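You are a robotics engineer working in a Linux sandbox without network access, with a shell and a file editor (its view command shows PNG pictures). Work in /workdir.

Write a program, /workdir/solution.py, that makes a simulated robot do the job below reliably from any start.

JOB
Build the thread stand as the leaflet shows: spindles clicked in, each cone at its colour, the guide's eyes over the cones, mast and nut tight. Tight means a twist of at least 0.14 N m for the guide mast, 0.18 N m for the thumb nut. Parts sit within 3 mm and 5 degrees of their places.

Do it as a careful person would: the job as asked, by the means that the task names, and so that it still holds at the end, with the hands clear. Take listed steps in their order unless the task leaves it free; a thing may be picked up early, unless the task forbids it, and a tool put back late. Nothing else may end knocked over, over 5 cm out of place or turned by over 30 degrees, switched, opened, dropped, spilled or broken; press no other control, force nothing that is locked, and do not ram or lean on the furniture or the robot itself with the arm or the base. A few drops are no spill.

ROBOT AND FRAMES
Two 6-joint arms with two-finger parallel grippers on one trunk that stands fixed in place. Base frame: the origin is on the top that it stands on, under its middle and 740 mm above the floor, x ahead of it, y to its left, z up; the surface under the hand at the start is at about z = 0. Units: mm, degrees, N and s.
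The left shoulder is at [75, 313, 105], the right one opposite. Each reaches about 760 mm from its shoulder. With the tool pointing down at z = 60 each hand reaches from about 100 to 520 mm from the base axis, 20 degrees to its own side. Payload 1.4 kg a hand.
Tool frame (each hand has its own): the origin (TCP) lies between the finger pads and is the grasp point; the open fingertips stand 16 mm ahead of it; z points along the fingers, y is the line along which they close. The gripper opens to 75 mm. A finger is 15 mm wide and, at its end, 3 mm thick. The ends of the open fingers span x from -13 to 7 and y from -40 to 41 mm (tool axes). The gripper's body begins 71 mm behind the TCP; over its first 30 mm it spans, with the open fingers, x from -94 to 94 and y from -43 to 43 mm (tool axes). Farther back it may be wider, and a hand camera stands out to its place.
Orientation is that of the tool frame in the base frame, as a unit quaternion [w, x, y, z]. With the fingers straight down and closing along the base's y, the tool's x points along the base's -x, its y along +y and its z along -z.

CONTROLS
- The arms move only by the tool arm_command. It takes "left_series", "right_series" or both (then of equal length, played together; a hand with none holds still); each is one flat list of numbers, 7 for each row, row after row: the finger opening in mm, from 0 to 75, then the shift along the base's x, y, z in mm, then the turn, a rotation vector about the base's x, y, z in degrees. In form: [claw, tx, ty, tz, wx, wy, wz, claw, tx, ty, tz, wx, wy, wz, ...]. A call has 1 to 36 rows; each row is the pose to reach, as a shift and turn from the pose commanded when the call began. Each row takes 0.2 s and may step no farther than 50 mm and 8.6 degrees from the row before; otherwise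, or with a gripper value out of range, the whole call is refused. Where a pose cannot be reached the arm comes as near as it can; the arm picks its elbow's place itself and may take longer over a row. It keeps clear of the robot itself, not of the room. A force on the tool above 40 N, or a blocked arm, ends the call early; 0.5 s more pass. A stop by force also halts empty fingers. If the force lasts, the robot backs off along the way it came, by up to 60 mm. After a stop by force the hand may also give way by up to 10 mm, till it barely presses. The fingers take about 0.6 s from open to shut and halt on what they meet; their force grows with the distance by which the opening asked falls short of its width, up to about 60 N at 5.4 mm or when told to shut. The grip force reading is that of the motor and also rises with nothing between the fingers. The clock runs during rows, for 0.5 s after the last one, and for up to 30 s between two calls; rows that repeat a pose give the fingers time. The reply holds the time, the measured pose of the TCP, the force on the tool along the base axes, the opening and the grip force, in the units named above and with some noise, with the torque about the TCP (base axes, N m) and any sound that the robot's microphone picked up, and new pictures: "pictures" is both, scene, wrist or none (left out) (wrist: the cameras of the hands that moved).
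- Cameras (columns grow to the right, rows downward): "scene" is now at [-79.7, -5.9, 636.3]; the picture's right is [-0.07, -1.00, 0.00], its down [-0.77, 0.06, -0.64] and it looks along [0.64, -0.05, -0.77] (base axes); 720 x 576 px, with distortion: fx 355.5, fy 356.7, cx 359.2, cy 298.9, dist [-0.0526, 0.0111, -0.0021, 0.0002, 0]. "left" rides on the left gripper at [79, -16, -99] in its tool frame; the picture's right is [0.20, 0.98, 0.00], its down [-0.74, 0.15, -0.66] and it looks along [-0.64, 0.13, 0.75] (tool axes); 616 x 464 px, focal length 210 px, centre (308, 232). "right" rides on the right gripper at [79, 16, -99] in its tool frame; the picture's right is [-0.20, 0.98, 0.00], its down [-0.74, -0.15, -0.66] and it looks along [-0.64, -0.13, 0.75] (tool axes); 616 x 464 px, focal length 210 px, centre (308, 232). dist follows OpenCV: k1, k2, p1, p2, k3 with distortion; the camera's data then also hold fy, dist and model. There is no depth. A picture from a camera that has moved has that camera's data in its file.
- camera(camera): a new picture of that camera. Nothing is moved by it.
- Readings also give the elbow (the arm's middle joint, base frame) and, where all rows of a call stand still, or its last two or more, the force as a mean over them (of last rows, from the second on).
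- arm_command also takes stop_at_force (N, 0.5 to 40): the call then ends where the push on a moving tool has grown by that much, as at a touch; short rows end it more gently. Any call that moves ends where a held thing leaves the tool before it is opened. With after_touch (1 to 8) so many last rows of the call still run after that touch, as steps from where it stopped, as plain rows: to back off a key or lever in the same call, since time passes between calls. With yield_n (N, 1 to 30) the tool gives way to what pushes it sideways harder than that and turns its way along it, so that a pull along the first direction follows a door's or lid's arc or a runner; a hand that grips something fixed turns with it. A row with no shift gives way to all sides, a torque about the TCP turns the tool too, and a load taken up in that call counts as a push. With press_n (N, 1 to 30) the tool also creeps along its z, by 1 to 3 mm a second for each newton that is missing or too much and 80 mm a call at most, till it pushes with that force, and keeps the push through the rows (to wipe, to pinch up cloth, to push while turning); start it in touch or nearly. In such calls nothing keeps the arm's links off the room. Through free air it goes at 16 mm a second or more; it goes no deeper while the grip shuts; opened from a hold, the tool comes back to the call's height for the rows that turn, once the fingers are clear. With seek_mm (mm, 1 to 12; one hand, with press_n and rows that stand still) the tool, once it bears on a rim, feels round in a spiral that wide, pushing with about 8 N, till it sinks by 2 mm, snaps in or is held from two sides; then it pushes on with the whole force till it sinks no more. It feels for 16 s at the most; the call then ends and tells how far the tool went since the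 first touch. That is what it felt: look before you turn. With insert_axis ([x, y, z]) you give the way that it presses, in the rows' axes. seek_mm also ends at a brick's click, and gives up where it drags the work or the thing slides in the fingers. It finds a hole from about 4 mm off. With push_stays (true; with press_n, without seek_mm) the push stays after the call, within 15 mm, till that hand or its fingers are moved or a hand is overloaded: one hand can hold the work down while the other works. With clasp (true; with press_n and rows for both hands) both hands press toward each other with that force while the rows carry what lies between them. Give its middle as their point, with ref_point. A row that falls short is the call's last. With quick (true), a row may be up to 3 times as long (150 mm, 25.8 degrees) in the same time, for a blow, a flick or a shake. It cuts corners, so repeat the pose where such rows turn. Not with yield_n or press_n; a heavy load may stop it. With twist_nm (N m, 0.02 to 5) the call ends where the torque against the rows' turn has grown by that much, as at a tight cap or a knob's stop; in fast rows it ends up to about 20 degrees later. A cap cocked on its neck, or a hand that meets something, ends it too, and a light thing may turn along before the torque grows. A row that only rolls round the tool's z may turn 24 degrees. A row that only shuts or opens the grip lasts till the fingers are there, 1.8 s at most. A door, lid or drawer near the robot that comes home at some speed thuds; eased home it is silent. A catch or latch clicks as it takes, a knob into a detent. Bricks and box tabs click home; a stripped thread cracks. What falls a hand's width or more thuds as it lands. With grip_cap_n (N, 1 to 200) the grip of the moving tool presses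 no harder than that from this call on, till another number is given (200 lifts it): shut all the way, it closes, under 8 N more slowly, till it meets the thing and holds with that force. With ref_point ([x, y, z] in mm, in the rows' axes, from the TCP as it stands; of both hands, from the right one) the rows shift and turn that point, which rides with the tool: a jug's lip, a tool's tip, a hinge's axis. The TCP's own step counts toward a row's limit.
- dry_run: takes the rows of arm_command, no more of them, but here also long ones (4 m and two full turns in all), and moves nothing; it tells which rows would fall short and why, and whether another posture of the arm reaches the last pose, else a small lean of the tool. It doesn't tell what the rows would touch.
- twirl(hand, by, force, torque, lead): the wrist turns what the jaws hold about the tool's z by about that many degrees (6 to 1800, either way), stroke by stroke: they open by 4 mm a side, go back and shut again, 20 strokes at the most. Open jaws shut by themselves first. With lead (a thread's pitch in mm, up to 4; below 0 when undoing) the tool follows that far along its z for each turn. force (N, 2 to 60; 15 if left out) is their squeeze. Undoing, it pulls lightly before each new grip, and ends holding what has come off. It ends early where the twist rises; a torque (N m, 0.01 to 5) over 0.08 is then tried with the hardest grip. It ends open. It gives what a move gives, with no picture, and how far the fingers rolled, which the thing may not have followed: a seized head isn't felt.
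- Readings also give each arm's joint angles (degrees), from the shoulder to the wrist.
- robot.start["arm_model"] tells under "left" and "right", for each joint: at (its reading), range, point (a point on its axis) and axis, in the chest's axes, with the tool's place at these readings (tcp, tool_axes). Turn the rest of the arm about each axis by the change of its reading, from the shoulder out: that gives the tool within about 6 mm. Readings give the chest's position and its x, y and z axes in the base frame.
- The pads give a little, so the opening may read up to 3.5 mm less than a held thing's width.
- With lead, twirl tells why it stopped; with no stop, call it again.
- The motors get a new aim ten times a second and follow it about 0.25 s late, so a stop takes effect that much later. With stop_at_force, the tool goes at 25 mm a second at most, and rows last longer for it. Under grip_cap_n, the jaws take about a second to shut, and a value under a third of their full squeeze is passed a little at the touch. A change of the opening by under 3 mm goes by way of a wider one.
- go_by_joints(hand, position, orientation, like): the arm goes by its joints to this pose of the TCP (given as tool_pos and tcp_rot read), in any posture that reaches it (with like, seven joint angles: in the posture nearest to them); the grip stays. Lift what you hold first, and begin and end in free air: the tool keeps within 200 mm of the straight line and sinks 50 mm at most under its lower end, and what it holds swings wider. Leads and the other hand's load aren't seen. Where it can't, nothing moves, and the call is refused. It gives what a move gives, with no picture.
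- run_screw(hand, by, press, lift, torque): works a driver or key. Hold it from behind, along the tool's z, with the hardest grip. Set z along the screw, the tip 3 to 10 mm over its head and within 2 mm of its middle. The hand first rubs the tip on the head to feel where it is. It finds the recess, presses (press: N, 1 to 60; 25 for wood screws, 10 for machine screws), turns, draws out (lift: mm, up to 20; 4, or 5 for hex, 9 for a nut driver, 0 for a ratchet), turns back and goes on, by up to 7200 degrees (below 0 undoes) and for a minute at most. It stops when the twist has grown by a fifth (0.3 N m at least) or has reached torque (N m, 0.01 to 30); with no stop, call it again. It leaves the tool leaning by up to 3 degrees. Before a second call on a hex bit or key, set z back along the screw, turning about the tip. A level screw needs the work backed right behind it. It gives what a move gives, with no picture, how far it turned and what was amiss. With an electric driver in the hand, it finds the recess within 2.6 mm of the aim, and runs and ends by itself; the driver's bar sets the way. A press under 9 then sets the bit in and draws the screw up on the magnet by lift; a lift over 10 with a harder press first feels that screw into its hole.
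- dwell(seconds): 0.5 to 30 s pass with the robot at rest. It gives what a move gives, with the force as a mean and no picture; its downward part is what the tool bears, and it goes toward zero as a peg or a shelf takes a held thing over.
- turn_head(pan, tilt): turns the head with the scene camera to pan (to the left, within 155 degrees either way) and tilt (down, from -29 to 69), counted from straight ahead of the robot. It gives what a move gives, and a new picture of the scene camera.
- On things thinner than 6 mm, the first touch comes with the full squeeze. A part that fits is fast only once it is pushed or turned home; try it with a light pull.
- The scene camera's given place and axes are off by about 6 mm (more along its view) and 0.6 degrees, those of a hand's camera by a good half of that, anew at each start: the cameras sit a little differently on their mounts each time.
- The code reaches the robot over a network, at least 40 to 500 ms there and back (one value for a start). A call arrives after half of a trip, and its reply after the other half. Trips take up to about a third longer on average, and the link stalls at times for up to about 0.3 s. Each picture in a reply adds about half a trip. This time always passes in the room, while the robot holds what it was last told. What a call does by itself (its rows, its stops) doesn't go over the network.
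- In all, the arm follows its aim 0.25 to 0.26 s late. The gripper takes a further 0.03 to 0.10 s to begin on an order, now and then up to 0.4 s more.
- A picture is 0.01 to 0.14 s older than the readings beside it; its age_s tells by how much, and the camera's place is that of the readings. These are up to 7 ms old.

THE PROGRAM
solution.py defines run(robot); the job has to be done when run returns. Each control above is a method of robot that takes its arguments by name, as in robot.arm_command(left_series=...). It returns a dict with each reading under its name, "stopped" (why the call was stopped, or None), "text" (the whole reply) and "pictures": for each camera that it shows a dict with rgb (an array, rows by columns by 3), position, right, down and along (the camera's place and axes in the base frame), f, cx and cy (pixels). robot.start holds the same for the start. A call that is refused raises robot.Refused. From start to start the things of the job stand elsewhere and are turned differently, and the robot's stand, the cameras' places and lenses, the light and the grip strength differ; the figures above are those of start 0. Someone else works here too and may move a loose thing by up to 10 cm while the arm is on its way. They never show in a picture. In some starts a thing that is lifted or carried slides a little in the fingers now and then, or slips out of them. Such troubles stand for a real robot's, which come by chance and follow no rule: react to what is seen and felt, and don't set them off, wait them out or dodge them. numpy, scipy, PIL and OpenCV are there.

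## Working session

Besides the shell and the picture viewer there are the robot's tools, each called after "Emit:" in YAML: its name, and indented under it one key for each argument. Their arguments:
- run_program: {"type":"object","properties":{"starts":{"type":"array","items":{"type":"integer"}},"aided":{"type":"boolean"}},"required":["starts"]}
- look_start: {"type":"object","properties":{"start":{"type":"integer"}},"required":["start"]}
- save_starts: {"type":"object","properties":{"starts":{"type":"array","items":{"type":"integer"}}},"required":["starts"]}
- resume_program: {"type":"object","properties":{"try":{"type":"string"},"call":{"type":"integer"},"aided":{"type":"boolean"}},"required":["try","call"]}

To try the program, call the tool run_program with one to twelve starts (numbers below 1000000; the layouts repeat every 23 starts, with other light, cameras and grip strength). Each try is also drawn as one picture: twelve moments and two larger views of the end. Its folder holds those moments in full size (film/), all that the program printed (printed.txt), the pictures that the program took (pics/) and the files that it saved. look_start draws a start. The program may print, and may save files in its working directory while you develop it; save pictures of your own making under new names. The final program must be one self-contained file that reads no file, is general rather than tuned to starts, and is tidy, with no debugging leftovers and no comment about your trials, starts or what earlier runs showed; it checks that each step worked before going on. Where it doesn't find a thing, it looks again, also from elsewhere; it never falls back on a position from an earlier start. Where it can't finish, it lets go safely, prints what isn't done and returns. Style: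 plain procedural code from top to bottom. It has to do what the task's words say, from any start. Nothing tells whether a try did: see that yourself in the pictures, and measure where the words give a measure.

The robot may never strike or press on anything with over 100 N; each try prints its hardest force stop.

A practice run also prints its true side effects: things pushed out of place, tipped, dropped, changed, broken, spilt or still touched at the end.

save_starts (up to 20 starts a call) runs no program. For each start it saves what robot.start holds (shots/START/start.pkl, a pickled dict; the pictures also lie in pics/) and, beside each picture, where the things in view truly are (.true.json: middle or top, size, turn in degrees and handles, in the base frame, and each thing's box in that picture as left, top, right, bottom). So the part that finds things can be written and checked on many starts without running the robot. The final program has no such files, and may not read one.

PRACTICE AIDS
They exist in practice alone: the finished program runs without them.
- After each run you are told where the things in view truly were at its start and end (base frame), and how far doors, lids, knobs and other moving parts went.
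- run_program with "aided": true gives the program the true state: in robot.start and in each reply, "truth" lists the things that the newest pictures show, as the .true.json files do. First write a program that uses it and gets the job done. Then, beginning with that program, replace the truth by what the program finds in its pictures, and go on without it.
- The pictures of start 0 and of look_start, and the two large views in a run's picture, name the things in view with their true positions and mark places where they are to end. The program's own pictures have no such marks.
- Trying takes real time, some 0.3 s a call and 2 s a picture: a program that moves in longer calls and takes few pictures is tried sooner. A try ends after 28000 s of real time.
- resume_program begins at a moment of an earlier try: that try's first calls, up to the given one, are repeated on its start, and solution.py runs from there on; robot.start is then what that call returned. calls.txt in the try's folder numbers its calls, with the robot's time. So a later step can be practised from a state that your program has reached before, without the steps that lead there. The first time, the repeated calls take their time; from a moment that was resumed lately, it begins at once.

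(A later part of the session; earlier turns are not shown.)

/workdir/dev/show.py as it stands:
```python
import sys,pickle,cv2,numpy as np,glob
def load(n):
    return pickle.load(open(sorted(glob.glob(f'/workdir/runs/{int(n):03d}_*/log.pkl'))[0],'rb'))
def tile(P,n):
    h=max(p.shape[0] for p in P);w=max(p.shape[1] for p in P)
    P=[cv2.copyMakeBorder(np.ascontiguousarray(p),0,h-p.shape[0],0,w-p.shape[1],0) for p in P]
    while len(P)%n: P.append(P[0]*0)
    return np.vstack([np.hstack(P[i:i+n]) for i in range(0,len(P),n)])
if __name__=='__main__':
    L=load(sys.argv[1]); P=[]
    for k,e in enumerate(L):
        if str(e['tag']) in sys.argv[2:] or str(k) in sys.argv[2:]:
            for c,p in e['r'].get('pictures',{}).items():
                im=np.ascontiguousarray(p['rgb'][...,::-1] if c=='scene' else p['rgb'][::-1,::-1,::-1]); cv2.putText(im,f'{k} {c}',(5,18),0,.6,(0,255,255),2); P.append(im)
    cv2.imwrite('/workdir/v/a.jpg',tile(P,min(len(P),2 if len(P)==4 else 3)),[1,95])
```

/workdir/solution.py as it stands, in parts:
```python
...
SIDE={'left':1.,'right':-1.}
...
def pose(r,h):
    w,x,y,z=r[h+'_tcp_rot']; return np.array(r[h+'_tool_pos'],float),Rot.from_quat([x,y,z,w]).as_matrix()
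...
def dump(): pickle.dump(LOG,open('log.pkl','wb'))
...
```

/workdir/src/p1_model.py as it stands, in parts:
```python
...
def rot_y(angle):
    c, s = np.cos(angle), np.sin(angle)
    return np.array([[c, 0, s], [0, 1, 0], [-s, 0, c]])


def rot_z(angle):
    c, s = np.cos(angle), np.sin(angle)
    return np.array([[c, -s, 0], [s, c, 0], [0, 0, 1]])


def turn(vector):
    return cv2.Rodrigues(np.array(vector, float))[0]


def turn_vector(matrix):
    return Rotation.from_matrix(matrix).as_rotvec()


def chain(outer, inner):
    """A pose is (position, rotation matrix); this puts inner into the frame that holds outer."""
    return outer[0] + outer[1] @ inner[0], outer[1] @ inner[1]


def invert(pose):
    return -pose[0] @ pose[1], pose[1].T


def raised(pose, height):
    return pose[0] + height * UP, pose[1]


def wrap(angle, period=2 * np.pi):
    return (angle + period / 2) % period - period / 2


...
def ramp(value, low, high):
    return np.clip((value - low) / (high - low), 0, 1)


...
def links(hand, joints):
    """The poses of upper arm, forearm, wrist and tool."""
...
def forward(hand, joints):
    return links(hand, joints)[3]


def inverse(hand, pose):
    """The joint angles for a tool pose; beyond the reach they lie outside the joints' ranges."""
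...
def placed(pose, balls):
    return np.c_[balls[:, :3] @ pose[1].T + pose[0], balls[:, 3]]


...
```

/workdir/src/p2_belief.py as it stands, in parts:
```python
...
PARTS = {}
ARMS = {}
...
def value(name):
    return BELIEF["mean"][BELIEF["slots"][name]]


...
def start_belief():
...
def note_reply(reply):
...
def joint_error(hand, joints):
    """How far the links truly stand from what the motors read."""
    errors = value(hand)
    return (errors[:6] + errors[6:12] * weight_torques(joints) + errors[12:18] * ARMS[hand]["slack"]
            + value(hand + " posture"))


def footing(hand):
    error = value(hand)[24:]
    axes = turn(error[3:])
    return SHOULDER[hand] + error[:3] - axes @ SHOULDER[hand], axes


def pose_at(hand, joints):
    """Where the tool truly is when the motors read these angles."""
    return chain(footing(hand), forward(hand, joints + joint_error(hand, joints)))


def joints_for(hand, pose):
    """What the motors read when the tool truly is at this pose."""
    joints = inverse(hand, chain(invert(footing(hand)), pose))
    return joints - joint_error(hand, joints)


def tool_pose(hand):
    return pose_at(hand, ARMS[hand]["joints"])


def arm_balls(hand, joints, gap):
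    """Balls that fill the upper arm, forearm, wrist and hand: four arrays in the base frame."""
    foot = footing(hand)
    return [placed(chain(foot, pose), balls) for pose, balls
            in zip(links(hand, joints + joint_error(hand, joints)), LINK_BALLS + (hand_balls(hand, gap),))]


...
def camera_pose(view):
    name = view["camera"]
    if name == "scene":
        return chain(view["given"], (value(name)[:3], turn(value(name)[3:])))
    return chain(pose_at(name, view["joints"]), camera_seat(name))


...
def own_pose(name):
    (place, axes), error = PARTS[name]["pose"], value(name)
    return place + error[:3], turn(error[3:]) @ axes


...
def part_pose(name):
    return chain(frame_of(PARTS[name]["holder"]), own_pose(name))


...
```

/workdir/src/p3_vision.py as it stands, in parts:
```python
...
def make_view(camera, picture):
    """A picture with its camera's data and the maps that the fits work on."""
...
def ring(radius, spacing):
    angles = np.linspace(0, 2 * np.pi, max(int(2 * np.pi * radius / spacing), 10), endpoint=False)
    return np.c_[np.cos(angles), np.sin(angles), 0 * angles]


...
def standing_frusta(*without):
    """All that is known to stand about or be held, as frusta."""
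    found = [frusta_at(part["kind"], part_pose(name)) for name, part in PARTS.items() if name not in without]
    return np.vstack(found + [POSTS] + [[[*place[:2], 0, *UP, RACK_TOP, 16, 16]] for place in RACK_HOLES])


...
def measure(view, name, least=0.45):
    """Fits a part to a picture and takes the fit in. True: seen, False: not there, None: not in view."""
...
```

```bash
cd /workdir; cat > src/p5_motion.py <<'E'
# ------------------------------------------------------------------ room to move

WALL = (np.array([850.0, 0, 400]), np.eye(3)), np.array([100.0, 1500, 500])


def skin_of(kind):
    """Points on a part's surface, as balls without size."""
    points = []
    for row in FRUSTA[kind]:
        across = np.linalg.svd(row[None, 3:6])[2][1:]
        for share in np.linspace(0, 1, int(row[6] / 30) + 2):
            radius = row[7] + share * (row[8] - row[7])
            points.append(row[:3] + share * row[6] * row[3:6] + radius * ring(radius, 14)[::1 + 2 * (radius < 9), :2] @ across)
    return np.pad(np.vstack(points), ((0, 0), (0, 1)))


SKIN = {kind: skin_of(kind) for kind in SHAPES}


def held_by(hand):
    return next((name for name, part in PARTS.items() if part["holder"] == hand), None)


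def surroundings(*without):
    """What an arm has to keep clear of: frusta and boxes."""
    boxes = [WALL, *BOXES.values()]
    if "plate" in PARTS:
        boxes.append((raised(part_pose("plate"), -PLATE_TOP / 2), np.array([PLATE_HALF, PLATE_HALF, PLATE_TOP / 2])))
    return standing_frusta(*without), boxes


def gaps_to(balls, world):
    """The least gap between the balls and each frustum, each box and, last, the table."""
    (frusta, boxes), centres = world, balls[:, :3]
    feet, axis, length = frusta[:, :3], frusta[:, 3:6], frusta[:, 6]
    level = centres @ axis.T - (feet * axis).sum(1)
    radial = np.sqrt(abs((centres ** 2).sum(1)[:, None] - 2 * centres @ feet.T + (feet ** 2).sum(1) - level ** 2))
    out = radial - frusta[:, 7] - (frusta[:, 8] - frusta[:, 7]) * np.clip(level / length, 0, 1)
    over = np.maximum(-level, level - length)
    gaps = [np.where((out > 0) & (over > 0), np.sqrt(out ** 2 + over ** 2), np.maximum(out, over))]
    for (middle, axes), half in boxes:
        beyond = abs((centres - middle) @ axes) - half
        gaps.append(norm(np.maximum(beyond, 0), axis=1) + np.minimum(beyond.max(1), 0))
    return (np.column_stack(gaps + [centres[:, 2]]) - balls[:, 3:]).min(0)


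def arm_gaps(hand, joints, gap, world, load=np.zeros((0, 4))):
    """The gaps around an arm that carries a load of balls, given in the tool's frame."""
    return gaps_to(np.vstack(arm_balls(hand, joints, gap)[1:] + [placed(pose_at(hand, joints), load)]), world)


def room_for(hand):
    """A function that tells the least gap around this arm and its load, for any joint angles."""
    held, other = held_by(hand), ARMS[OTHER[hand]]
    frusta, boxes = surroundings(held)
    balls = np.vstack(arm_balls(OTHER[hand], other["joints"], other["gap"]))
    balls = np.vstack([balls[balls[:, 3] > 15], balls[balls[:, 3] <= 15][::8] + [0, 0, 0, 14]])
    drums = np.c_[balls[:, :3] - balls[:, 3:] * UP, np.tile(UP, (len(balls), 1)), balls[:, 3:] * [2, 1, 1]]
    world = np.vstack([frusta, drums]), boxes
    load = placed(own_pose(held), SKIN[PARTS[held]["kind"]]) if held else np.zeros((0, 4))
    return lambda joints: arm_gaps(hand, joints, ARMS[hand]["gap"], world, load).min()


# ------------------------------------------------------------------ moving the arms

ROBOT = {}
STIFFNESS = np.array([80.0, 80, 80, 40, 10, 10])
FRICTION = np.array([0.35, 1.0, 0.9, 0.75, 0.65, 0.6]) * DEG
PARKED = np.array([0, -60, 72, 80, 0, 0]) * DEG
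JOINT_SETS = np.array(list(np.ndindex(*[2] * 6))[1:], bool)


class Trouble(Exception):
    """A step did not go as it should."""


def act(control, **arguments):
    reply = getattr(ROBOT["robot"], control)(**arguments)
    note_reply(reply)
    return reply


def start_arms(robot):
    ROBOT["robot"] = robot
    note_reply(robot.start)
    for arm in ARMS.values():
        arm.update(command=arm["joints"], grip=75.0, band=np.array([-FRICTION, FRICTION]))


def stride(hand, first, second):
    """The step between two sets of joint angles, in full rows."""
    (a, a_axes), (b, b_axes) = forward(hand, first), forward(hand, second)
    angle = np.arccos(min((np.sum(a_axes * b_axes) - 1) / 2, 1))
    return max(norm(b - a) / 48, angle / (8.3 * DEG), abs(second - first).max() / (12 * DEG))


def play(hand, commands, **options):
    """Sends joint commands as rows of tool poses."""
    arm = ARMS[hand]
    rows = [arm["command"]]
    for command in commands:
        length = stride(hand, rows[-1], command)
        rows += list(np.linspace(rows[-1], command, 2 if length < 1 else int(1.5 * length) + 2)[1:])
    for first in range(1, len(rows), 36):
        start, series = forward(hand, rows[first - 1]), []
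        for arm["command"] in rows[first:first + 36]:
            place, axes = forward(hand, arm["command"])
            series += [arm["grip"], *(place - start[0]), *(turn_vector(axes @ start[1].T) / DEG)]
        reply = act("arm_command", **{hand + "_series": [float(number) for number in series]}, **options)
        if reply["stopped"]:
            arm["command"] = arm["joints"]
            raise Trouble(f"the {hand} arm was stopped: {reply['stopped']}")
    return reply


def take_stand(hand):
    """Sets the commanded pose outright, so that it is known exactly."""
    place, axes = forward(hand, ARMS[hand]["command"])
    act("go_by_joints", hand=hand, position=place.tolist(),
        orientation=np.roll(Rotation.from_matrix(axes).as_quat(), 1).tolist())


def set_grip(hand, opening):
    ARMS[hand]["grip"] = opening
    play(hand, [ARMS[hand]["command"]])


def leads(hand, changes):
    """How far the commands must run ahead of joints that move by these changes, to overcome their friction."""
    low, high = ARMS[hand]["band"]
    return low + (high - low) * ramp(changes, -0.01 * DEG, 0.01 * DEG)


def follow(hand, path, free=True):
    """Leads the joints along a path, a point a row, and leaves them at ease. In free air it learns their friction."""
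    arm = ARMS[hand]
    changes = np.diff([arm["joints"], *path], axis=0)
    commands = list(path + leads(hand, changes))
    play(hand, commands + [commands[-1]] * 2 + [path[-1] + arm["band"].mean(0)])
    for joint in np.nonzero(abs(changes[-1]) > 0.01 * DEG)[0] if free else ():
        way = int(changes[-1, joint] > 0)
        learnt = arm["band"][way, joint] + 0.6 * (path[-1][joint] - arm["joints"][joint])
        arm["band"][way, joint] = np.clip(learnt, -2.5 * FRICTION[joint], 2.5 * FRICTION[joint])


def paced(hand, points, speed):
    """Points along a path, one for each row, at a share of the full speed and with gentle ends."""
    along = np.cumsum([0] + [stride(hand, a, b) + 1e-6 for a, b in zip(points, points[1:])])
    count, steps = 0, np.zeros(1)
    while steps.sum() < along[-1]:
        count += 1
        steps = np.minimum(np.minimum(0.3 * np.arange(1, count + 1), 0.07 * np.arange(count, 0, -1) ** 1.7), 0.93 * speed)
    stops = np.cumsum(steps) / steps.sum() * along[-1]
    return np.transpose([np.interp(stops, along, column) for column in np.transpose(points)])


def straight(hand, goal, speed=0.5):
    """The path that takes the tool straight to a pose."""
    place, axes = tool_pose(hand)
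    shift, spin = goal[0] - place, turn_vector(goal[1] @ axes.T)
    points = [joints_for(hand, (place + share * shift, turn(share * spin) @ axes)) for share in np.linspace(0, 1, 9)]
    return paced(hand, np.clip(points, JOINT_LOW, JOINT_HIGH), speed)


def lifted(hand, joints, height):
    """The arm raised by a height, with the tool swung outward as far as the wrist needs for that."""
    place, axes = raised(forward(hand, joints), height)
    for swing in np.arange(0, 90, 2) * DEG:
        found = inverse(hand, (place, turn(-swing * rot_z(joints[0])[:, 1]) @ axes))
        if found[3] <= max(JOINT_HIGH[3] - 2 * DEG, joints[3] + 1e-6) and found[2] >= min(32 * DEG, joints[2] - 1e-6):
            break
    return np.clip(found, JOINT_LOW, JOINT_HIGH)


def travel(hand, goal):
    """Goes up, across and down to these joint angles, no higher than the things on the way ask for."""
    room, ends, best = room_for(hand), (ARMS[hand]["joints"], goal), (-np.inf, None)
    least = [min(room(end), 14) - 4 for end in ends]
    for level in range(0, 481, 40):
        rises = [max(level - forward(hand, end)[0][2], 0) for end in ends]
        legs = [[lifted(hand, end, height) for height in np.linspace(0, rise, int(rise / 25) + 2)]
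                for end, rise in zip(ends, rises)]
        across = np.linspace(legs[0][-1], legs[1][-1], int(2 * stride(hand, legs[0][-1], legs[1][-1])) + 3)
        spare = min([min(map(room, across)) - 28] + [2 * (min(map(room, leg)) - low) for leg, low in zip(legs, least)])
        if spare > best[0] + 1:
            best = spare, legs[0] + list(across) + legs[1][::-1]
        if spare > 0:
            break
    if best[0] < -22:
        raise Trouble(f"there is no clear way for the {hand} arm")
    follow(hand, paced(hand, best[1], 1.0))


def park(hand):
    if abs(ARMS[hand]["joints"] - PARKED).max() > 5 * DEG:
        travel(hand, PARKED)


def jacobian(hand, point):
    """How a point that rides with the tool shifts, and how the tool turns, with each joint."""
    joints = ARMS[hand]["joints"]
    back = invert(tool_pose(hand))
    moves = [chain(pose_at(hand, joints + 1e-5 * unit), back) for unit in np.eye(6)]
    return np.transpose([np.r_[place + axes @ point - point, axes[2, 1], axes[0, 2], axes[1, 0]]
                         for place, axes in moves]) / 1e-5


def nudge(hand, point, miss, allowed):
    """Takes out a small miss (shift, turn) at a point with as few joints as will do, since each one that moves adds scatter."""
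    rates, miss = allowed @ jacobian(hand, point), allowed @ miss
    options = []
    for chosen in JOINT_SETS:
        change = np.zeros(6)
        change[chosen] = np.linalg.solve(rates[:, chosen].T @ rates[:, chosen] + np.eye(chosen.sum()) / (3 * DEG) ** 2,
                                         rates[:, chosen].T @ miss)
        options.append((norm(miss - rates @ change) ** 2 + norm(0.08 * DEG * rates[:, chosen]) ** 2, change))
    change = min(options, key=lambda option: option[0])[1]
    slack = np.clip(ARMS[hand]["slack"] + change / (0.1 * DEG), -1, 1) - ARMS[hand]["slack"]
    follow(hand, (ARMS[hand]["joints"] + change - 0.7 * value(hand)[12:18] * slack)[None])


def pushing(hand, point, force, torque=np.zeros(3)):
    """What to add to the joint commands so that the tool exerts a force (N) and a torque (N m) at a point."""
    return jacobian(hand, point).T @ np.r_[np.divide(force, 1000), torque] / STIFFNESS


def relax(hand):
    play(hand, [ARMS[hand]["joints"] + ARMS[hand]["band"].mean(0)])


E
cat > src/p6_looking.py <<'E'
# ------------------------------------------------------------------ looking

def snap(camera):
    return make_view(camera, act("camera", camera=camera)["pictures"][camera])


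def look(camera, *first, reach=np.inf):
    """Takes a picture and fits the named parts, then the others within reach. Returns the view with what it showed."""
    view = snap(camera)
    eye = camera_pose(view)[0]
    others = sorted(PARTS, key=lambda name: (name != "plate", PARTS[name]["kind"] in ("spindle", "mast"),
                                             norm(part_pose(name)[0] - eye)))
    view["seen"] = {}
    for name in [*first, *others]:
        if name not in view["seen"] and (name in first or norm(part_pose(name)[0] - eye) < reach):
            view["seen"][name] = measure(view, name)
    return view


def bearing(hand, place):
    return np.arctan2(place[1] - SHOULDER[hand][1], place[0] - SHOULDER[hand][0])


def tool_axes(yaw, tilt):
    """The tool pointing down, tilted toward the yaw's direction, with its fingers closing level."""
    return rot_z(yaw) @ rot_y(np.pi - tilt)


def viewpoint(hand, spot, aside, tilt, nearest, margin=35):
    """Joint angles from which the hand's camera sees a spot, from as near as there is room; None if there are none."""
    room, axes = room_for(hand), tool_axes(bearing(hand, spot) + aside, tilt)
    for distance in range(nearest, 480, 25):
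        joints = joints_for(hand, (spot - axes @ [55 - 0.26 * distance, 0, distance], axes))
        joints = np.clip(joints, JOINT_LOW + 4 * DEG, JOINT_HIGH - 4 * DEG)
        if room(joints) > margin and abs(joints[0]) < 100 * DEG:
            return joints
    return None


E
python3 - <<'E'
import re
s=open('/workdir/src/p2_belief.py').read()
s=s.replace('''    joints = inverse(hand, chain(invert(footing(hand)), pose))
    return joints - joint_error(hand, joints)
''','''    joints = inverse(hand, chain(invert(footing(hand)), pose))
    return joints - joint_error(hand, joints - joint_error(hand, joints))
''')
open('/workdir/src/p2_belief.py','w').write(s)
E
cat > dev/wrap.py <<'E'


# ---- development wrapper (not part of the final program)
import pickle as _pickle, time as _time, os as _os, traceback as _tb, sys as _sys
np.set_printoptions(suppress=True, linewidth=170, precision=2)
cv2.setNumThreads(1)
_LOG = []
_NOTES = []
def dbg(*a):
    line = f"[{len(_LOG) - 1}] " + " ".join(f"{x:.2f}" if isinstance(x, float) else str(x) for x in a)
    _NOTES.append(line)
    if _os.environ.get("ECHO"): print(line)
    elif not _os.environ.get("REPLAY"): open("dbg.txt", "a").write(line + "\n")
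_STATE = ("BELIEF", "PARTS", "ARMS", "WOOD", "RACK_HOLES", "BOXES", "JOB")
def keep_state(tag=""):
    dbg("STATE", tag)
    if not _os.environ.get("REPLAY"):
        _pickle.dump({k: globals()[k] for k in _STATE if k in globals()}, open(f"state_{len(_LOG) - 1}.pkl", "wb"))
        _pickle.dump(_LOG, open("log.pkl", "wb"))
def load_state(blob):
    for k, v in _pickle.loads(blob).items():
        globals()[k].clear()
        (globals()[k].extend if isinstance(v, list) else globals()[k].update)(v)
def _lite(r):
    r = dict(r)
    r["pictures"] = {c: {k: v for k, v in p.items() if k != "rgb"} for c, p in (r.get("pictures") or {}).items()}
    return r
class _Logged:
    def __init__(self, robot):
        self.robot, self.start, self.Refused = robot, robot.start, robot.Refused
        _LOG.append(dict(name="start", args={}, r=_lite(robot.start)))
    def __getattr__(self, name):
        def call(**k):
            t = _time.time()
            f, who = _sys._getframe(1), []
            while f and f.f_code.co_name != "run": who.append(f.f_code.co_name); f = f.f_back
            e = dict(name=name, args=k, who=who[::-1], cpu=_time.process_time(), cmd={h: a.get("command") for h, a in ARMS.items()}, band={h: np.copy(a.get("band")) for h, a in ARMS.items()})
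            try: r = getattr(self.robot, name)(**k)
            except self.Refused as x:
                _LOG.append(dict(e, r=None, refused=str(x))); dbg("REFUSED", name, str(x)[:200]); raise
            _LOG.append(dict(e, r=_lite(r), dt=_time.time() - t))
            if r.get("stopped"): dbg("STOPPED", r["stopped"])
            for line in r["text"].split("\n"):
                if not line.startswith(("clock", "left_", "right_", "chest", "head pan", "left joints", "right joints")) and name != "camera" and line.strip(): dbg("TEXT", line[:200])
            return r
        return call
_run = run
def run(robot):
    t = _time.time()
    try: _run(_Logged(robot))
    except Exception:
        dbg(_tb.format_exc()); print(_tb.format_exc()[-600:])
    finally:
        keep_state("end"); print("calls", len(_LOG), "cpu", round(_time.process_time()), "real", round(_time.time() - t))
E
cat > dev/build.sh <<'E'
#!/bin/bash
# build.sh [extra files...] : development build with the logging wrapper
cd /workdir; cat src/p*.py "$@" dev/wrap.py > solution.py; python3 -m py_compile solution.py && wc -l solution.py
E
chmod +x dev/build.sh
cat > dev/x1.py <<'E'
def run(robot):
    start_belief(); start_arms(robot)
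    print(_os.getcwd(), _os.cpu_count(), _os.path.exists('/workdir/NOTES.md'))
    for hand in SIDE:
        a=ARMS[hand]["joints"]
        follow(hand,paced(hand,[a,lifted(hand,a,40),*np.linspace(lifted(hand,a,150),np.r_[a[0],np.array([-15,85,70,0,0])*DEG],6),*np.linspace(np.r_[a[0],np.array([-15,85,70,0,0])*DEG],PARKED,6)],1))
        take_stand(hand); dbg(hand,(ARMS[hand]["joints"]-PARKED)/DEG)
    snap("scene")
    act("turn_head",pan=20,tilt=55); act("turn_head",pan=-15,tilt=55)
E
dev/build.sh dev/x1.py; cd dev; python3 - <<'E'
exec(open('lib.py').read())
for l in links('left',PARKED): print(l[0])
for i in range(23):
    d=pickle.load(open(f'../shots/{i}/start.pkl','rb')); print(i,d['left_tool_pos'],d['right_tool_pos'],d['head pan, tilt'])
E
```

```text
1216 solution.py
[ 80. 300. 105.]
[-148.63  300.    237.  ]
[-156.38  300.    489.12]
[ 82.24 300.   436.86]
0 [234.5, 498.1, 115.8] [398.8, -294.4, 123.3] [-4.2, 50.2]
1 [243.6, 490.1, 125.2] [398.1, -294.7, 127.4] [-5.0, 50.8]
2 [397.9, 294.1, 114.9] [399.2, -295.5, 122.1] [3.1, 55.6]
3 [228.5, 502.6, 124.3] [387.8, -220.0, 125.0] [0.3, 55.7]
4 [186.3, 629.7, 109.5] [398.0, -294.9, 121.8] [26.5, 55.3]
5 [233.8, 497.8, 113.3] [397.6, -295.0, 121.8] [0.1, 44.8]
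6 [210.9, 620.6, 112.6] [397.5, -294.6, 122.5] [16.2, 64.0]
7 [397.4, 294.4, 119.2] [396.8, -293.6, 127.3] [-4.5, 50.0]
8 [397.5, 294.3, 112.8] [398.5, -295.0, 121.7] [-8.1, 51.5]
9 [398.1, 294.2, 114.1] [397.7, -294.4, 122.0] [-12.7, 51.4]
10 [396.9, 294.5, 119.7] [398.1, -294.6, 122.3] [-3.3, 53.8]
11 [398.5, 294.2, 115.3] [398.1, -294.1, 121.9] [-8.7, 56.1]
12 [397.8, 294.5, 113.9] [398.6, -295.6, 121.8] [-4.9, 57.2]
13 [186.2, 629.0, 111.4] [398.0, -295.1, 121.9] [22.6, 58.9]
14 [190.3, 525.3, 115.2] [397.0, -294.8, 123.7] [5.7, 54.7]
15 [186.5, 629.5, 109.5] [398.1, -294.7, 122.0] [25.7, 62.9]
16 [397.0, 294.5, 115.4] [398.0, -295.1, 122.3] [-5.5, 57.2]
17 [202.2, 624.4, 107.9] [398.0, -298.1, 120.7] [11.1, 57.2]
18 [398.5, 294.4, 115.3] [397.6, -295.9, 130.9] [-4.9, 56.2]
19 [206.0, 622.7, 108.7] [397.5, -294.6, 122.2] [15.8, 50.0]
20 [186.7, 629.2, 115.2] [398.2, -295.0, 122.3] [18.7, 57.6]
21 [397.1, 294.6, 114.8] [397.7, -294.6, 121.7] [-9.8, 57.2]
22 [181.4, 530.2, 124.2] [398.1, -293.7, 127.1] [7.6, 54.4]
```

```bash
cd /workdir; sed -i 's/act("turn_head",pan=-15,tilt=55)/act("turn_head",pan=-15,tilt=55); act("turn_head",pan=150,tilt=45)/' dev/x1.py; dev/build.sh dev/x1.py
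```

```text
1216 solution.py
```

Emit:
run_program:
  starts: [2,4,8,9,12,14,15]

```text
start 2: the program ran to its end; ended at 18 s after 8 calls; force stops 0; side effects: none; picture: runs/008_start2/film.png
truly, at the start (base frame, mm): felt pad middle [462.0, 187.0, 5.0], turned 173.0 degrees; cone adapter middle [280.0, 459.0, 17.0], turned 159.0 degrees; red overlock cone middle [478.0, -203.0, 53.0], turned -64.0 degrees; felt pad middle [220.0, 568.0, 5.0], turned 63.0 degrees; cone adapter middle [138.0, 239.0, 17.0], turned -142.0 degrees; blue overlock cone middle [343.0, -410.0, 53.0], turned 88.0 degrees; felt pad middle [224.0, 278.0, 5.0], turned 6.0 degrees; cone adapter middle [277.0, 348.0, 17.0], turned 103.0 degrees; yellow overlock cone middle [625.0, -269.0, 53.0], turned -153.0 degrees; felt pad middle [534.0, 447.0, 5.0], turned -164.0 degrees; cone adapter middle [171.0, 449.0, 17.0], turned -111.0 degrees; green overlock cone middle [489.0, -16.0, 53.0], turned -95.0 degrees; thread guide middle [210.0, -104.0, 8.0], turned -76.0 degrees; spindle middle [402.0, 428.0, 62.0], turned -77.0 degrees; spindle middle [412.0, 385.0, 62.0], turned -77.0 degrees; spindle middle [421.0, 342.0, 62.0], turned -77.0 degrees
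truly, at the end (base frame, mm): felt pad middle [462.0, 187.0, 5.0], turned 173.0 degrees; cone adapter middle [280.0, 459.0, 17.0], turned 159.0 degrees; cone adapter middle [277.0, 348.0, 17.0], turned 103.0 degrees; felt pad middle [534.0, 447.0, 5.0], turned -164.0 degrees; green overlock cone middle [489.0, -16.0, 53.0], turned -95.0 degrees; spindle middle [402.0, 428.0, 62.0], turned -77.0 degrees; spindle middle [412.0, 385.0, 62.0], turned -77.0 degrees; spindle middle [421.0, 342.0, 62.0], turned -77.0 degrees; spindle middle [431.0, 299.0, 62.0], turned -77.0 degrees
/workdir/runs/008_start2 2 True
calls 9 cpu 1 real 16

start 4: the program ran to its end; ended at 20 s after 8 calls; force stops 0; side effects: none; picture: runs/008_start4/film.png
truly, at the start (base frame, mm): felt pad middle [264.0, 482.0, 5.0], turned 58.0 degrees; red overlock cone middle [425.0, 3.0, 53.0], turned -97.0 degrees; felt pad middle [131.0, 423.0, 5.0], turned 69.0 degrees; cone adapter middle [277.0, 598.0, 17.0], turned -175.0 degrees; blue overlock cone middle [324.0, -131.0, 53.0], turned 40.0 degrees; felt pad middle [254.0, 682.0, 5.0], turned 122.0 degrees; cone adapter middle [336.0, 632.0, 17.0], turned -33.0 degrees; yellow overlock cone middle [503.0, -5.0, 53.0], turned -172.0 degrees; felt pad middle [153.0, 656.0, 5.0], turned -84.0 degrees; green overlock cone middle [356.0, 129.0, 53.0], turned 51.0 degrees; thread guide middle [168.0, 74.0, 8.0], turned 148.0 degrees; spindle middle [433.0, 600.0, 62.0], turned -87.0 degrees; spindle middle [435.0, 556.0, 62.0], turned -87.0 degrees; spindle middle [437.0, 512.0, 62.0], turned -87.0 degrees; spindle middle [439.0, 468.0, 62.0], turned -87.0 degrees; guide mast middle [198.0, -93.0, 96.0], turned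 82.0 degrees
truly, at the end (base frame, mm): felt pad middle [264.0, 482.0, 5.0], turned 58.0 degrees; felt pad middle [131.0, 423.0, 5.0], turned 69.0 degrees; cone adapter middle [277.0, 598.0, 17.0], turned -175.0 degrees; felt pad middle [254.0, 682.0, 5.0], turned 122.0 degrees; cone adapter middle [336.0, 632.0, 17.0], turned -33.0 degrees; felt pad middle [153.0, 656.0, 5.0], turned -84.0 degrees; spindle middle [433.0, 600.0, 62.0], turned -87.0 degrees; spindle middle [435.0, 556.0, 62.0], turned -87.0 degrees; spindle middle [439.0, 468.0, 62.0], turned -87.0 degrees
/workdir/runs/008_start4 2 True
calls 9 cpu 1 real 21

start 8: the program ran to its end; ended at 10 s after 4 calls; force stops 0; side effects: none; picture: runs/008_start8/film.png
truly, at the start (base frame, mm): felt pad middle [157.0, 200.0, 5.0], turned -58.0 degrees; cone adapter middle [263.0, 303.0, 17.0], turned 144.0 degrees; red overlock cone middle [470.0, -321.0, 53.0], turned -69.0 degrees; felt pad middle [615.0, 334.0, 5.0], turned -86.0 degrees; cone adapter middle [375.0, 403.0, 17.0], turned 146.0 degrees; blue overlock cone middle [428.0, -446.0, 53.0], turned 86.0 degrees; felt pad middle [523.0, 228.0, 5.0], turned 100.0 degrees; cone adapter middle [510.0, 411.0, 17.0], turned -154.0 degrees; yellow overlock cone middle [597.0, -312.0, 53.0], turned -76.0 degrees; felt pad middle [179.0, 81.0, 5.0], turned 87.0 degrees; cone adapter middle [340.0, 293.0, 17.0], turned -85.0 degrees; green overlock cone middle [519.0, -222.0, 53.0], turned -110.0 degrees; thread guide middle [319.0, -285.0, 8.0], turned -118.0 degrees; spindle middle [434.0, 266.0, 62.0], turned -87.0 degrees; spindle middle [439.0, 216.0, 62.0], turned -87.0 degrees; spindle middle [442.0, 172.0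, 62.0], turned -87.0 degrees
truly, at the end (base frame, mm): felt pad middle [157.0, 200.0, 5.0], turned -58.0 degrees; cone adapter middle [263.0, 303.0, 17.0], turned 144.0 degrees; red overlock cone middle [470.0, -321.0, 53.0], turned -69.0 degrees; felt pad middle [615.0, 334.0, 5.0], turned -86.0 degrees; cone adapter middle [375.0, 403.0, 17.0], turned 146.0 degrees; blue overlock cone middle [428.0, -446.0, 53.0], turned 86.0 degrees; felt pad middle [523.0, 228.0, 5.0], turned 100.0 degrees; cone adapter middle [510.0, 411.0, 17.0], turned -154.0 degrees; yellow overlock cone middle [597.0, -312.0, 53.0], turned -76.0 degrees; felt pad middle [179.0, 81.0, 5.0], turned 87.0 degrees; cone adapter middle [340.0, 293.0, 17.0], turned -85.0 degrees; green overlock cone middle [519.0, -222.0, 53.0], turned -110.0 degrees; thread guide middle [319.0, -285.0, 8.0], turned -118.0 degrees; spindle middle [434.0, 266.0, 62.0], turned -87.0 degrees; spindle middle [439.0, 216.0, 62.0], turned -87.0 degrees; spindle middle [442.0, 172.0, 62.0], turned -87.0 degrees
/workdir/runs/008_start8 2 True
roll(Rotation.from_matrix(axes).as_quat(), 1).tolist())
        ^^^^^^^^^^^^^^^^^^^^^^^^^^^^^^^^^^^^^^^^^^^^^^^^^^^^^^^^^^^^^^^^^^^^^^
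  File "solution.py", line 962, in act
    reply = getattr(ROBOT["robot"], control)(**arguments)
  File "solution.py", line 1200, in call
    try: r = getattr(self.robot, name)(**k)
             ~~~~~~~~~~~~~~~~~~~~~~~~~^^^^^
           ~~~~~~~~~~~~^^
Refused: it found no way there; nothing moved

calls 5 cpu 0 real 8

start 9: the program ran to its end; ended at 20 s after 8 calls; force stops 0; side effects: none; picture: runs/008_start9/film.png
truly, at the start (base frame, mm): felt pad middle [136.0, -2.0, 5.0], turned -9.0 degrees; cone adapter middle [504.0, 36.0, 17.0], turned 161.0 degrees; red overlock cone middle [438.0, -294.0, 53.0], turned -98.0 degrees; felt pad middle [150.0, 177.0, 5.0], turned 105.0 degrees; cone adapter middle [583.0, 329.0, 17.0], turned -153.0 degrees; blue overlock cone middle [373.0, -412.0, 53.0], turned -127.0 degrees; felt pad middle [572.0, 210.0, 5.0], turned -151.0 degrees; cone adapter middle [346.0, 319.0, 17.0], turned 104.0 degrees; yellow overlock cone middle [467.0, -431.0, 53.0], turned -33.0 degrees; felt pad middle [351.0, 427.0, 5.0], turned -33.0 degrees; cone adapter middle [372.0, 103.0, 17.0], turned 125.0 degrees; green overlock cone middle [524.0, -235.0, 53.0], turned 95.0 degrees; thread guide middle [265.0, -263.0, 8.0], turned -46.0 degrees; spindle middle [423.0, 311.0, 62.0], turned -65.0 degrees; spindle middle [442.0, 271.0, 62.0], turned -65.0 degrees; spindle middle [460.0, 231.0, 62.0], turned -65.0 degrees
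truly, at the end (base frame, mm): cone adapter middle [504.0, 36.0, 17.0], turned 161.0 degrees; cone adapter middle [583.0, 329.0, 17.0], turned -153.0 degrees; felt pad middle [572.0, 210.0, 5.0], turned -151.0 degrees; cone adapter middle [346.0, 319.0, 17.0], turned 104.0 degrees; felt pad middle [351.0, 427.0, 5.0], turned -33.0 degrees; cone adapter middle [372.0, 103.0, 17.0], turned 125.0 degrees; spindle middle [423.0, 311.0, 62.0], turned -65.0 degrees; spindle middle [442.0, 271.0, 62.0], turned -65.0 degrees; spindle middle [460.0, 231.0, 62.0], turned -65.0 degrees; spindle middle [479.0, 191.0, 62.0], turned -65.0 degrees
/workdir/runs/008_start9 2 True
calls 9 cpu 1 real 17

start 12: the program ran to its end; ended at 19 s after 8 calls; force stops 0; side effects: none; picture: runs/008_start12/film.png
truly, at the start (base frame, mm): felt pad middle [257.0, 204.0, 5.0], turned 57.0 degrees; cone adapter middle [233.0, 286.0, 17.0], turned -164.0 degrees; red overlock cone middle [557.0, -239.0, 53.0], turned -77.0 degrees; felt pad middle [461.0, -9.0, 5.0], turned -18.0 degrees; cone adapter middle [340.0, 409.0, 17.0], turned -115.0 degrees; blue overlock cone middle [299.0, -472.0, 53.0], turned -97.0 degrees; felt pad middle [114.0, 20.0, 5.0], turned 38.0 degrees; cone adapter middle [352.0, 477.0, 17.0], turned 170.0 degrees; yellow overlock cone middle [468.0, -369.0, 53.0], turned 118.0 degrees; felt pad middle [90.0, 164.0, 5.0], turned -176.0 degrees; cone adapter middle [563.0, 348.0, 17.0], turned -26.0 degrees; green overlock cone middle [461.0, -206.0, 53.0], turned -169.0 degrees; thread guide middle [328.0, -225.0, 8.0], turned 96.0 degrees; spindle middle [443.0, 350.0, 62.0], turned -96.0 degrees; spindle middle [439.0, 306.0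, 62.0], turned -96.0 degrees; spindle middle [434.0, 262.0, 62.0], turned -96.0 degrees
truly, at the end (base frame, mm): felt pad middle [461.0, -9.0, 5.0], turned -18.0 degrees; cone adapter middle [340.0, 409.0, 17.0], turned -115.0 degrees; cone adapter middle [352.0, 477.0, 17.0], turned 170.0 degrees; cone adapter middle [563.0, 348.0, 17.0], turned -26.0 degrees; spindle middle [443.0, 350.0, 62.0], turned -96.0 degrees; spindle middle [439.0, 306.0, 62.0], turned -96.0 degrees; spindle middle [434.0, 262.0, 62.0], turned -96.0 degrees; spindle middle [430.0, 219.0, 62.0], turned -96.0 degrees
/workdir/runs/008_start12 2 True
calls 9 cpu 1 real 16

start 14: the program ran to its end; ended at 5 s after 2 calls; force stops 0; side effects: none; picture: runs/008_start14/film.png
truly, at the start (base frame, mm): felt pad middle [273.0, 583.0, 5.0], turned -79.0 degrees; cone adapter middle [616.0, 445.0, 17.0], turned 136.0 degrees; red overlock cone middle [379.0, -250.0, 53.0], turned 179.0 degrees; felt pad middle [329.0, 474.0, 5.0], turned -51.0 degrees; cone adapter middle [474.0, 238.0, 17.0], turned -40.0 degrees; blue overlock cone middle [469.0, -423.0, 53.0], turned 106.0 degrees; felt pad middle [269.0, 262.0, 5.0], turned -1.0 degrees; cone adapter middle [223.0, 448.0, 17.0], turned 160.0 degrees; yellow overlock cone middle [569.0, -277.0, 53.0], turned 51.0 degrees; felt pad middle [253.0, 360.0, 5.0], turned 142.0 degrees; cone adapter middle [502.0, 360.0, 17.0], turned -166.0 degrees; green overlock cone middle [471.0, -153.0, 53.0], turned 178.0 degrees; thread guide middle [141.0, -80.0, 8.0], turned 96.0 degrees; spindle middle [421.0, 447.0, 62.0], turned -94.0 degrees; spindle middle [418.0, 403.0, 62.0], turned -94.0 degrees; spindle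 middle [414.0, 352.0, 62.0], turned -98.0 degrees
truly, at the end (base frame, mm): felt pad middle [273.0, 583.0, 5.0], turned -79.0 degrees; cone adapter middle [616.0, 445.0, 17.0], turned 136.0 degrees; red overlock cone middle [379.0, -250.0, 53.0], turned 179.0 degrees; felt pad middle [329.0, 474.0, 5.0], turned -51.0 degrees; cone adapter middle [474.0, 238.0, 17.0], turned -40.0 degrees; blue overlock cone middle [469.0, -423.0, 53.0], turned 106.0 degrees; felt pad middle [269.0, 262.0, 5.0], turned -1.0 degrees; cone adapter middle [223.0, 448.0, 17.0], turned 160.0 degrees; yellow overlock cone middle [569.0, -277.0, 53.0], turned 51.0 degrees; felt pad middle [253.0, 360.0, 5.0], turned 142.0 degrees; cone adapter middle [502.0, 360.0, 17.0], turned -166.0 degrees; green overlock cone middle [471.0, -153.0, 53.0], turned 178.0 degrees; thread guide middle [141.0, -80.0, 8.0], turned 96.0 degrees; spindle middle [421.0, 447.0, 62.0], turned -94.0 degrees; spindle middle [418.0, 403.0, 62.0], turned -94.0 degrees; spindle middle [414.0, 352.0, 62.0], turned -98.0 degrees
/workdir/runs/008_start14 2 True
roll(Rotation.from_matrix(axes).as_quat(), 1).tolist())
        ^^^^^^^^^^^^^^^^^^^^^^^^^^^^^^^^^^^^^^^^^^^^^^^^^^^^^^^^^^^^^^^^^^^^^^
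  File "solution.py", line 962, in act
    reply = getattr(ROBOT["robot"], control)(**arguments)
  File "solution.py", line 1200, in call
    try: r = getattr(self.robot, name)(**k)
             ~~~~~~~~~~~~~~~~~~~~~~~~~^^^^^
           ~~~~~~~~~~~~^^
Refused: it found no way there; nothing moved

calls 3 cpu 0 real 3

start 15: the program ran to its end; ended at 5 s after 2 calls; force stops 0; side effects: none; picture: runs/008_start15/film.png
truly, at the start (base frame, mm): felt pad middle [483.0, 332.0, 5.0], turned -106.0 degrees; cone adapter middle [214.0, 662.0, 17.0], turned 160.0 degrees; red overlock cone middle [419.0, -60.0, 53.0], turned -67.0 degrees; felt pad middle [368.0, 496.0, 5.0], turned -175.0 degrees; cone adapter middle [137.0, 530.0, 17.0], turned -28.0 degrees; blue overlock cone middle [270.0, -94.0, 53.0], turned 57.0 degrees; felt pad middle [474.0, 188.0, 5.0], turned -102.0 degrees; cone adapter middle [532.0, 651.0, 17.0], turned 169.0 degrees; yellow overlock cone middle [476.0, -149.0, 53.0], turned 26.0 degrees; felt pad middle [138.0, 444.0, 5.0], turned -28.0 degrees; green overlock cone middle [401.0, 50.0, 53.0], turned 4.0 degrees; thread guide middle [280.0, 50.0, 8.0], turned -80.0 degrees; spindle middle [485.0, 550.0, 62.0], turned -99.0 degrees; spindle middle [478.0, 507.0, 62.0], turned -99.0 degrees; spindle middle [471.0, 463.0, 62.0], turned -99.0 degrees; spindle middle [464.0, 420.0, 62.0], turned -99.0 degrees
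truly, at the end (base frame, mm): felt pad middle [483.0, 332.0, 5.0], turned -106.0 degrees; cone adapter middle [214.0, 662.0, 17.0], turned 160.0 degrees; red overlock cone middle [419.0, -60.0, 53.0], turned -67.0 degrees; felt pad middle [368.0, 496.0, 5.0], turned -175.0 degrees; cone adapter middle [137.0, 530.0, 17.0], turned -28.0 degrees; blue overlock cone middle [270.0, -94.0, 53.0], turned 57.0 degrees; felt pad middle [474.0, 188.0, 5.0], turned -102.0 degrees; cone adapter middle [532.0, 651.0, 17.0], turned 169.0 degrees; yellow overlock cone middle [476.0, -149.0, 53.0], turned 26.0 degrees; felt pad middle [138.0, 444.0, 5.0], turned -28.0 degrees; cone adapter middle [341.0, 755.0, 17.0], turned -23.0 degrees; green overlock cone middle [401.0, 50.0, 53.0], turned 4.0 degrees; thread guide middle [280.0, 50.0, 8.0], turned -80.0 degrees; spindle middle [485.0, 550.0, 62.0], turned -99.0 degrees; spindle middle [478.0, 507.0, 62.0], turned -99.0 degrees; spindle middle [471.0, 463.0, 62.0], turned -99.0 degrees
/workdir/runs/008_start15 2 True
roll(Rotation.from_matrix(axes).as_quat(), 1).tolist())
        ^^^^^^^^^^^^^^^^^^^^^^^^^^^^^^^^^^^^^^^^^^^^^^^^^^^^^^^^^^^^^^^^^^^^^^
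  File "solution.py", line 962, in act
    reply = getattr(ROBOT["robot"], control)(**arguments)
  File "solution.py", line 1200, in call
    try: r = getattr(self.robot, name)(**k)
             ~~~~~~~~~~~~~~~~~~~~~~~~~^^^^^
           ~~~~~~~~~~~~^^
Refused: it found no way there; nothing moved

calls 3 cpu 0 real 4
```

```bash
cd /workdir; tail -n 3 runs/008_start{2,4,9,12}/dbg.txt; ls runs/008_start2/pics; python3 - <<'E'
import pickle,cv2,numpy as np
for s in (8,14,15,2):
    L=pickle.load(open(f'runs/008_start{s}/log.pkl','rb'))
    for e in L[1:5]:
        if e['r']: print(s,e['name'],e['r']['clock'],e['r']['left_joint angles'],e['r']['right_joint angles'],e['r']['left_wrist_force'],e['r']['right_wrist_force'])
        else: print(e['args'])
import glob
P=[cv2.imread(f) for f in sorted(glob.glob('runs/008_start4/pics/*scene.png'))[1:]]+[cv2.imread(sorted(glob.glob('runs/008_start9/pics/*scene.png'))[k]) for k in (1,4)]
cv2.imwrite('v/a.jpg',np.vstack([np.hstack(P[:3]),np.hstack(P[3:])]))
E
```

```text
==> runs/008_start2/dbg.txt <==
[2] left [-179.72   54.84    8.35  113.36   -0.59 -179.47]
[4] right [179.63  55.02   8.55 113.79   0.54 179.68]
[8] STATE end

==> runs/008_start4/dbg.txt <==
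[2] left [179.74  55.08   8.61 113.47   0.66 179.45]
[4] right [179.69  54.85   8.44 113.06   0.62 179.5 ]
[8] STATE end

==> runs/008_start9/dbg.txt <==
[2] left [-179.98   55.02    8.2   112.96   -0.51 -179.65]
[4] right [179.82  55.52   8.17 113.5    0.32 179.51]
[8] STATE end

==> runs/008_start12/dbg.txt <==
[2] left [ 179.86   54.73    8.63  112.88   -0.26 -179.74]
[4] right [ 179.84   55.23    8.26  113.73    0.02 -179.86]
[8] STATE end
000_left.json
000_left.png
000_right.json
000_right.png
000_scene.json
000_scene.png
007_scene.json
007_scene.png
008_scene.json
008_scene.png
009_scene.json
009_scene.png
010_scene.json
010_scene.png
8 arm_command 5.3 [-0.4, -59.8, 0.0, 72.0, 79.9, 89.3, -0.1] [0.4, 26.0, 0.0, 73.5, 81.6, 89.3, 0.8] [0.4, -1.0, 1.1] [0.1, -0.2, -0.4]
8 go_by_joints 6.1 [-0.1, -59.8, 0.0, 72.0, 79.9, 89.5, 0.0] [0.4, 26.0, 0.0, 73.5, 81.6, 89.3, 0.8] [0.0, -1.5, 1.1] [-1.0, -1.3, 0.0]
8 arm_command 9.9 [-0.1, -59.8, 0.0, 72.0, 79.9, 89.5, 0.0] [-18.2, -41.5, 0.0, 76.5, 76.5, 74.6, -5.9] [0.9, -0.6, 0.2] [0.6, -0.2, -1.3]
{'hand': 'right', 'position': [82.24032943467985, -300.0, 436.86125726509863], 'orientation': [0.6946583704589973, 0.0, 0.7193398003386512, 0.0]}
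14 arm_command 4.2 [-43.7, -40.9, 0.0, 76.2, 77.0, 72.8, -7.5] [0.5, 25.5, 0.0, 73.8, 81.7, 89.4, 0.7] [-0.1, -1.1, -0.8] [0.1, 0.4, 0.6]
{'hand': 'left', 'position': [82.24032943467994, 300.0, 436.86125726509874], 'orientation': [0.6946583704589971, -1.2977698644060047e-16, 0.7193398003386512, 1.253241790339777e-16]}
15 arm_command 4.9 [-35.6, -42.0, 0.0, 77.1, 75.9, 82.1, -2.8] [0.5, 25.9, 0.0, 73.6, 81.7, 89.3, 0.7] [0.7, -0.3, 1.1] [0.5, 0.8, -0.2]
{'hand': 'left', 'position': [82.2403294346801, 300.0, 436.86125726509874], 'orientation': [0.694658370458997, -2.895025082136472e-16, 0.7193398003386514, 2.795693224604117e-16]}
2 arm_command 5.0 [-0.3, -60.1, 0.0, 71.8, 79.7, 89.4, -0.6] [0.5, 26.0, 0.0, 73.4, 81.5, 89.5, 0.7] [0.0, -1.1, 0.8] [-0.1, 1.1, -0.5]
2 go_by_joints 5.8 [-0.3, -60.1, 0.0, 71.8, 79.7, 89.4, -0.6] [0.5, 26.0, 0.0, 73.4, 81.5, 89.5, 0.7] [-0.9, -0.4, 0.1] [-0.7, 0.4, -1.0]
2 arm_command 11.1 [-0.2, -60.1, 0.0, 71.9, 79.7, 89.4, -0.6] [-0.4, -60.4, 0.0, 71.9, 79.1, 89.3, -0.3] [-0.2, -1.3, 0.7] [1.0, 0.7, -1.2]
2 go_by_joints 11.9 [-0.2, -60.1, 0.0, 71.9, 79.7, 89.4, -0.6] [-0.4, -60.4, 0.0, 71.9, 79.1, 89.4, -0.3] [-0.3, 0.1, 0.7] [0.4, 0.2, -1.6]
```

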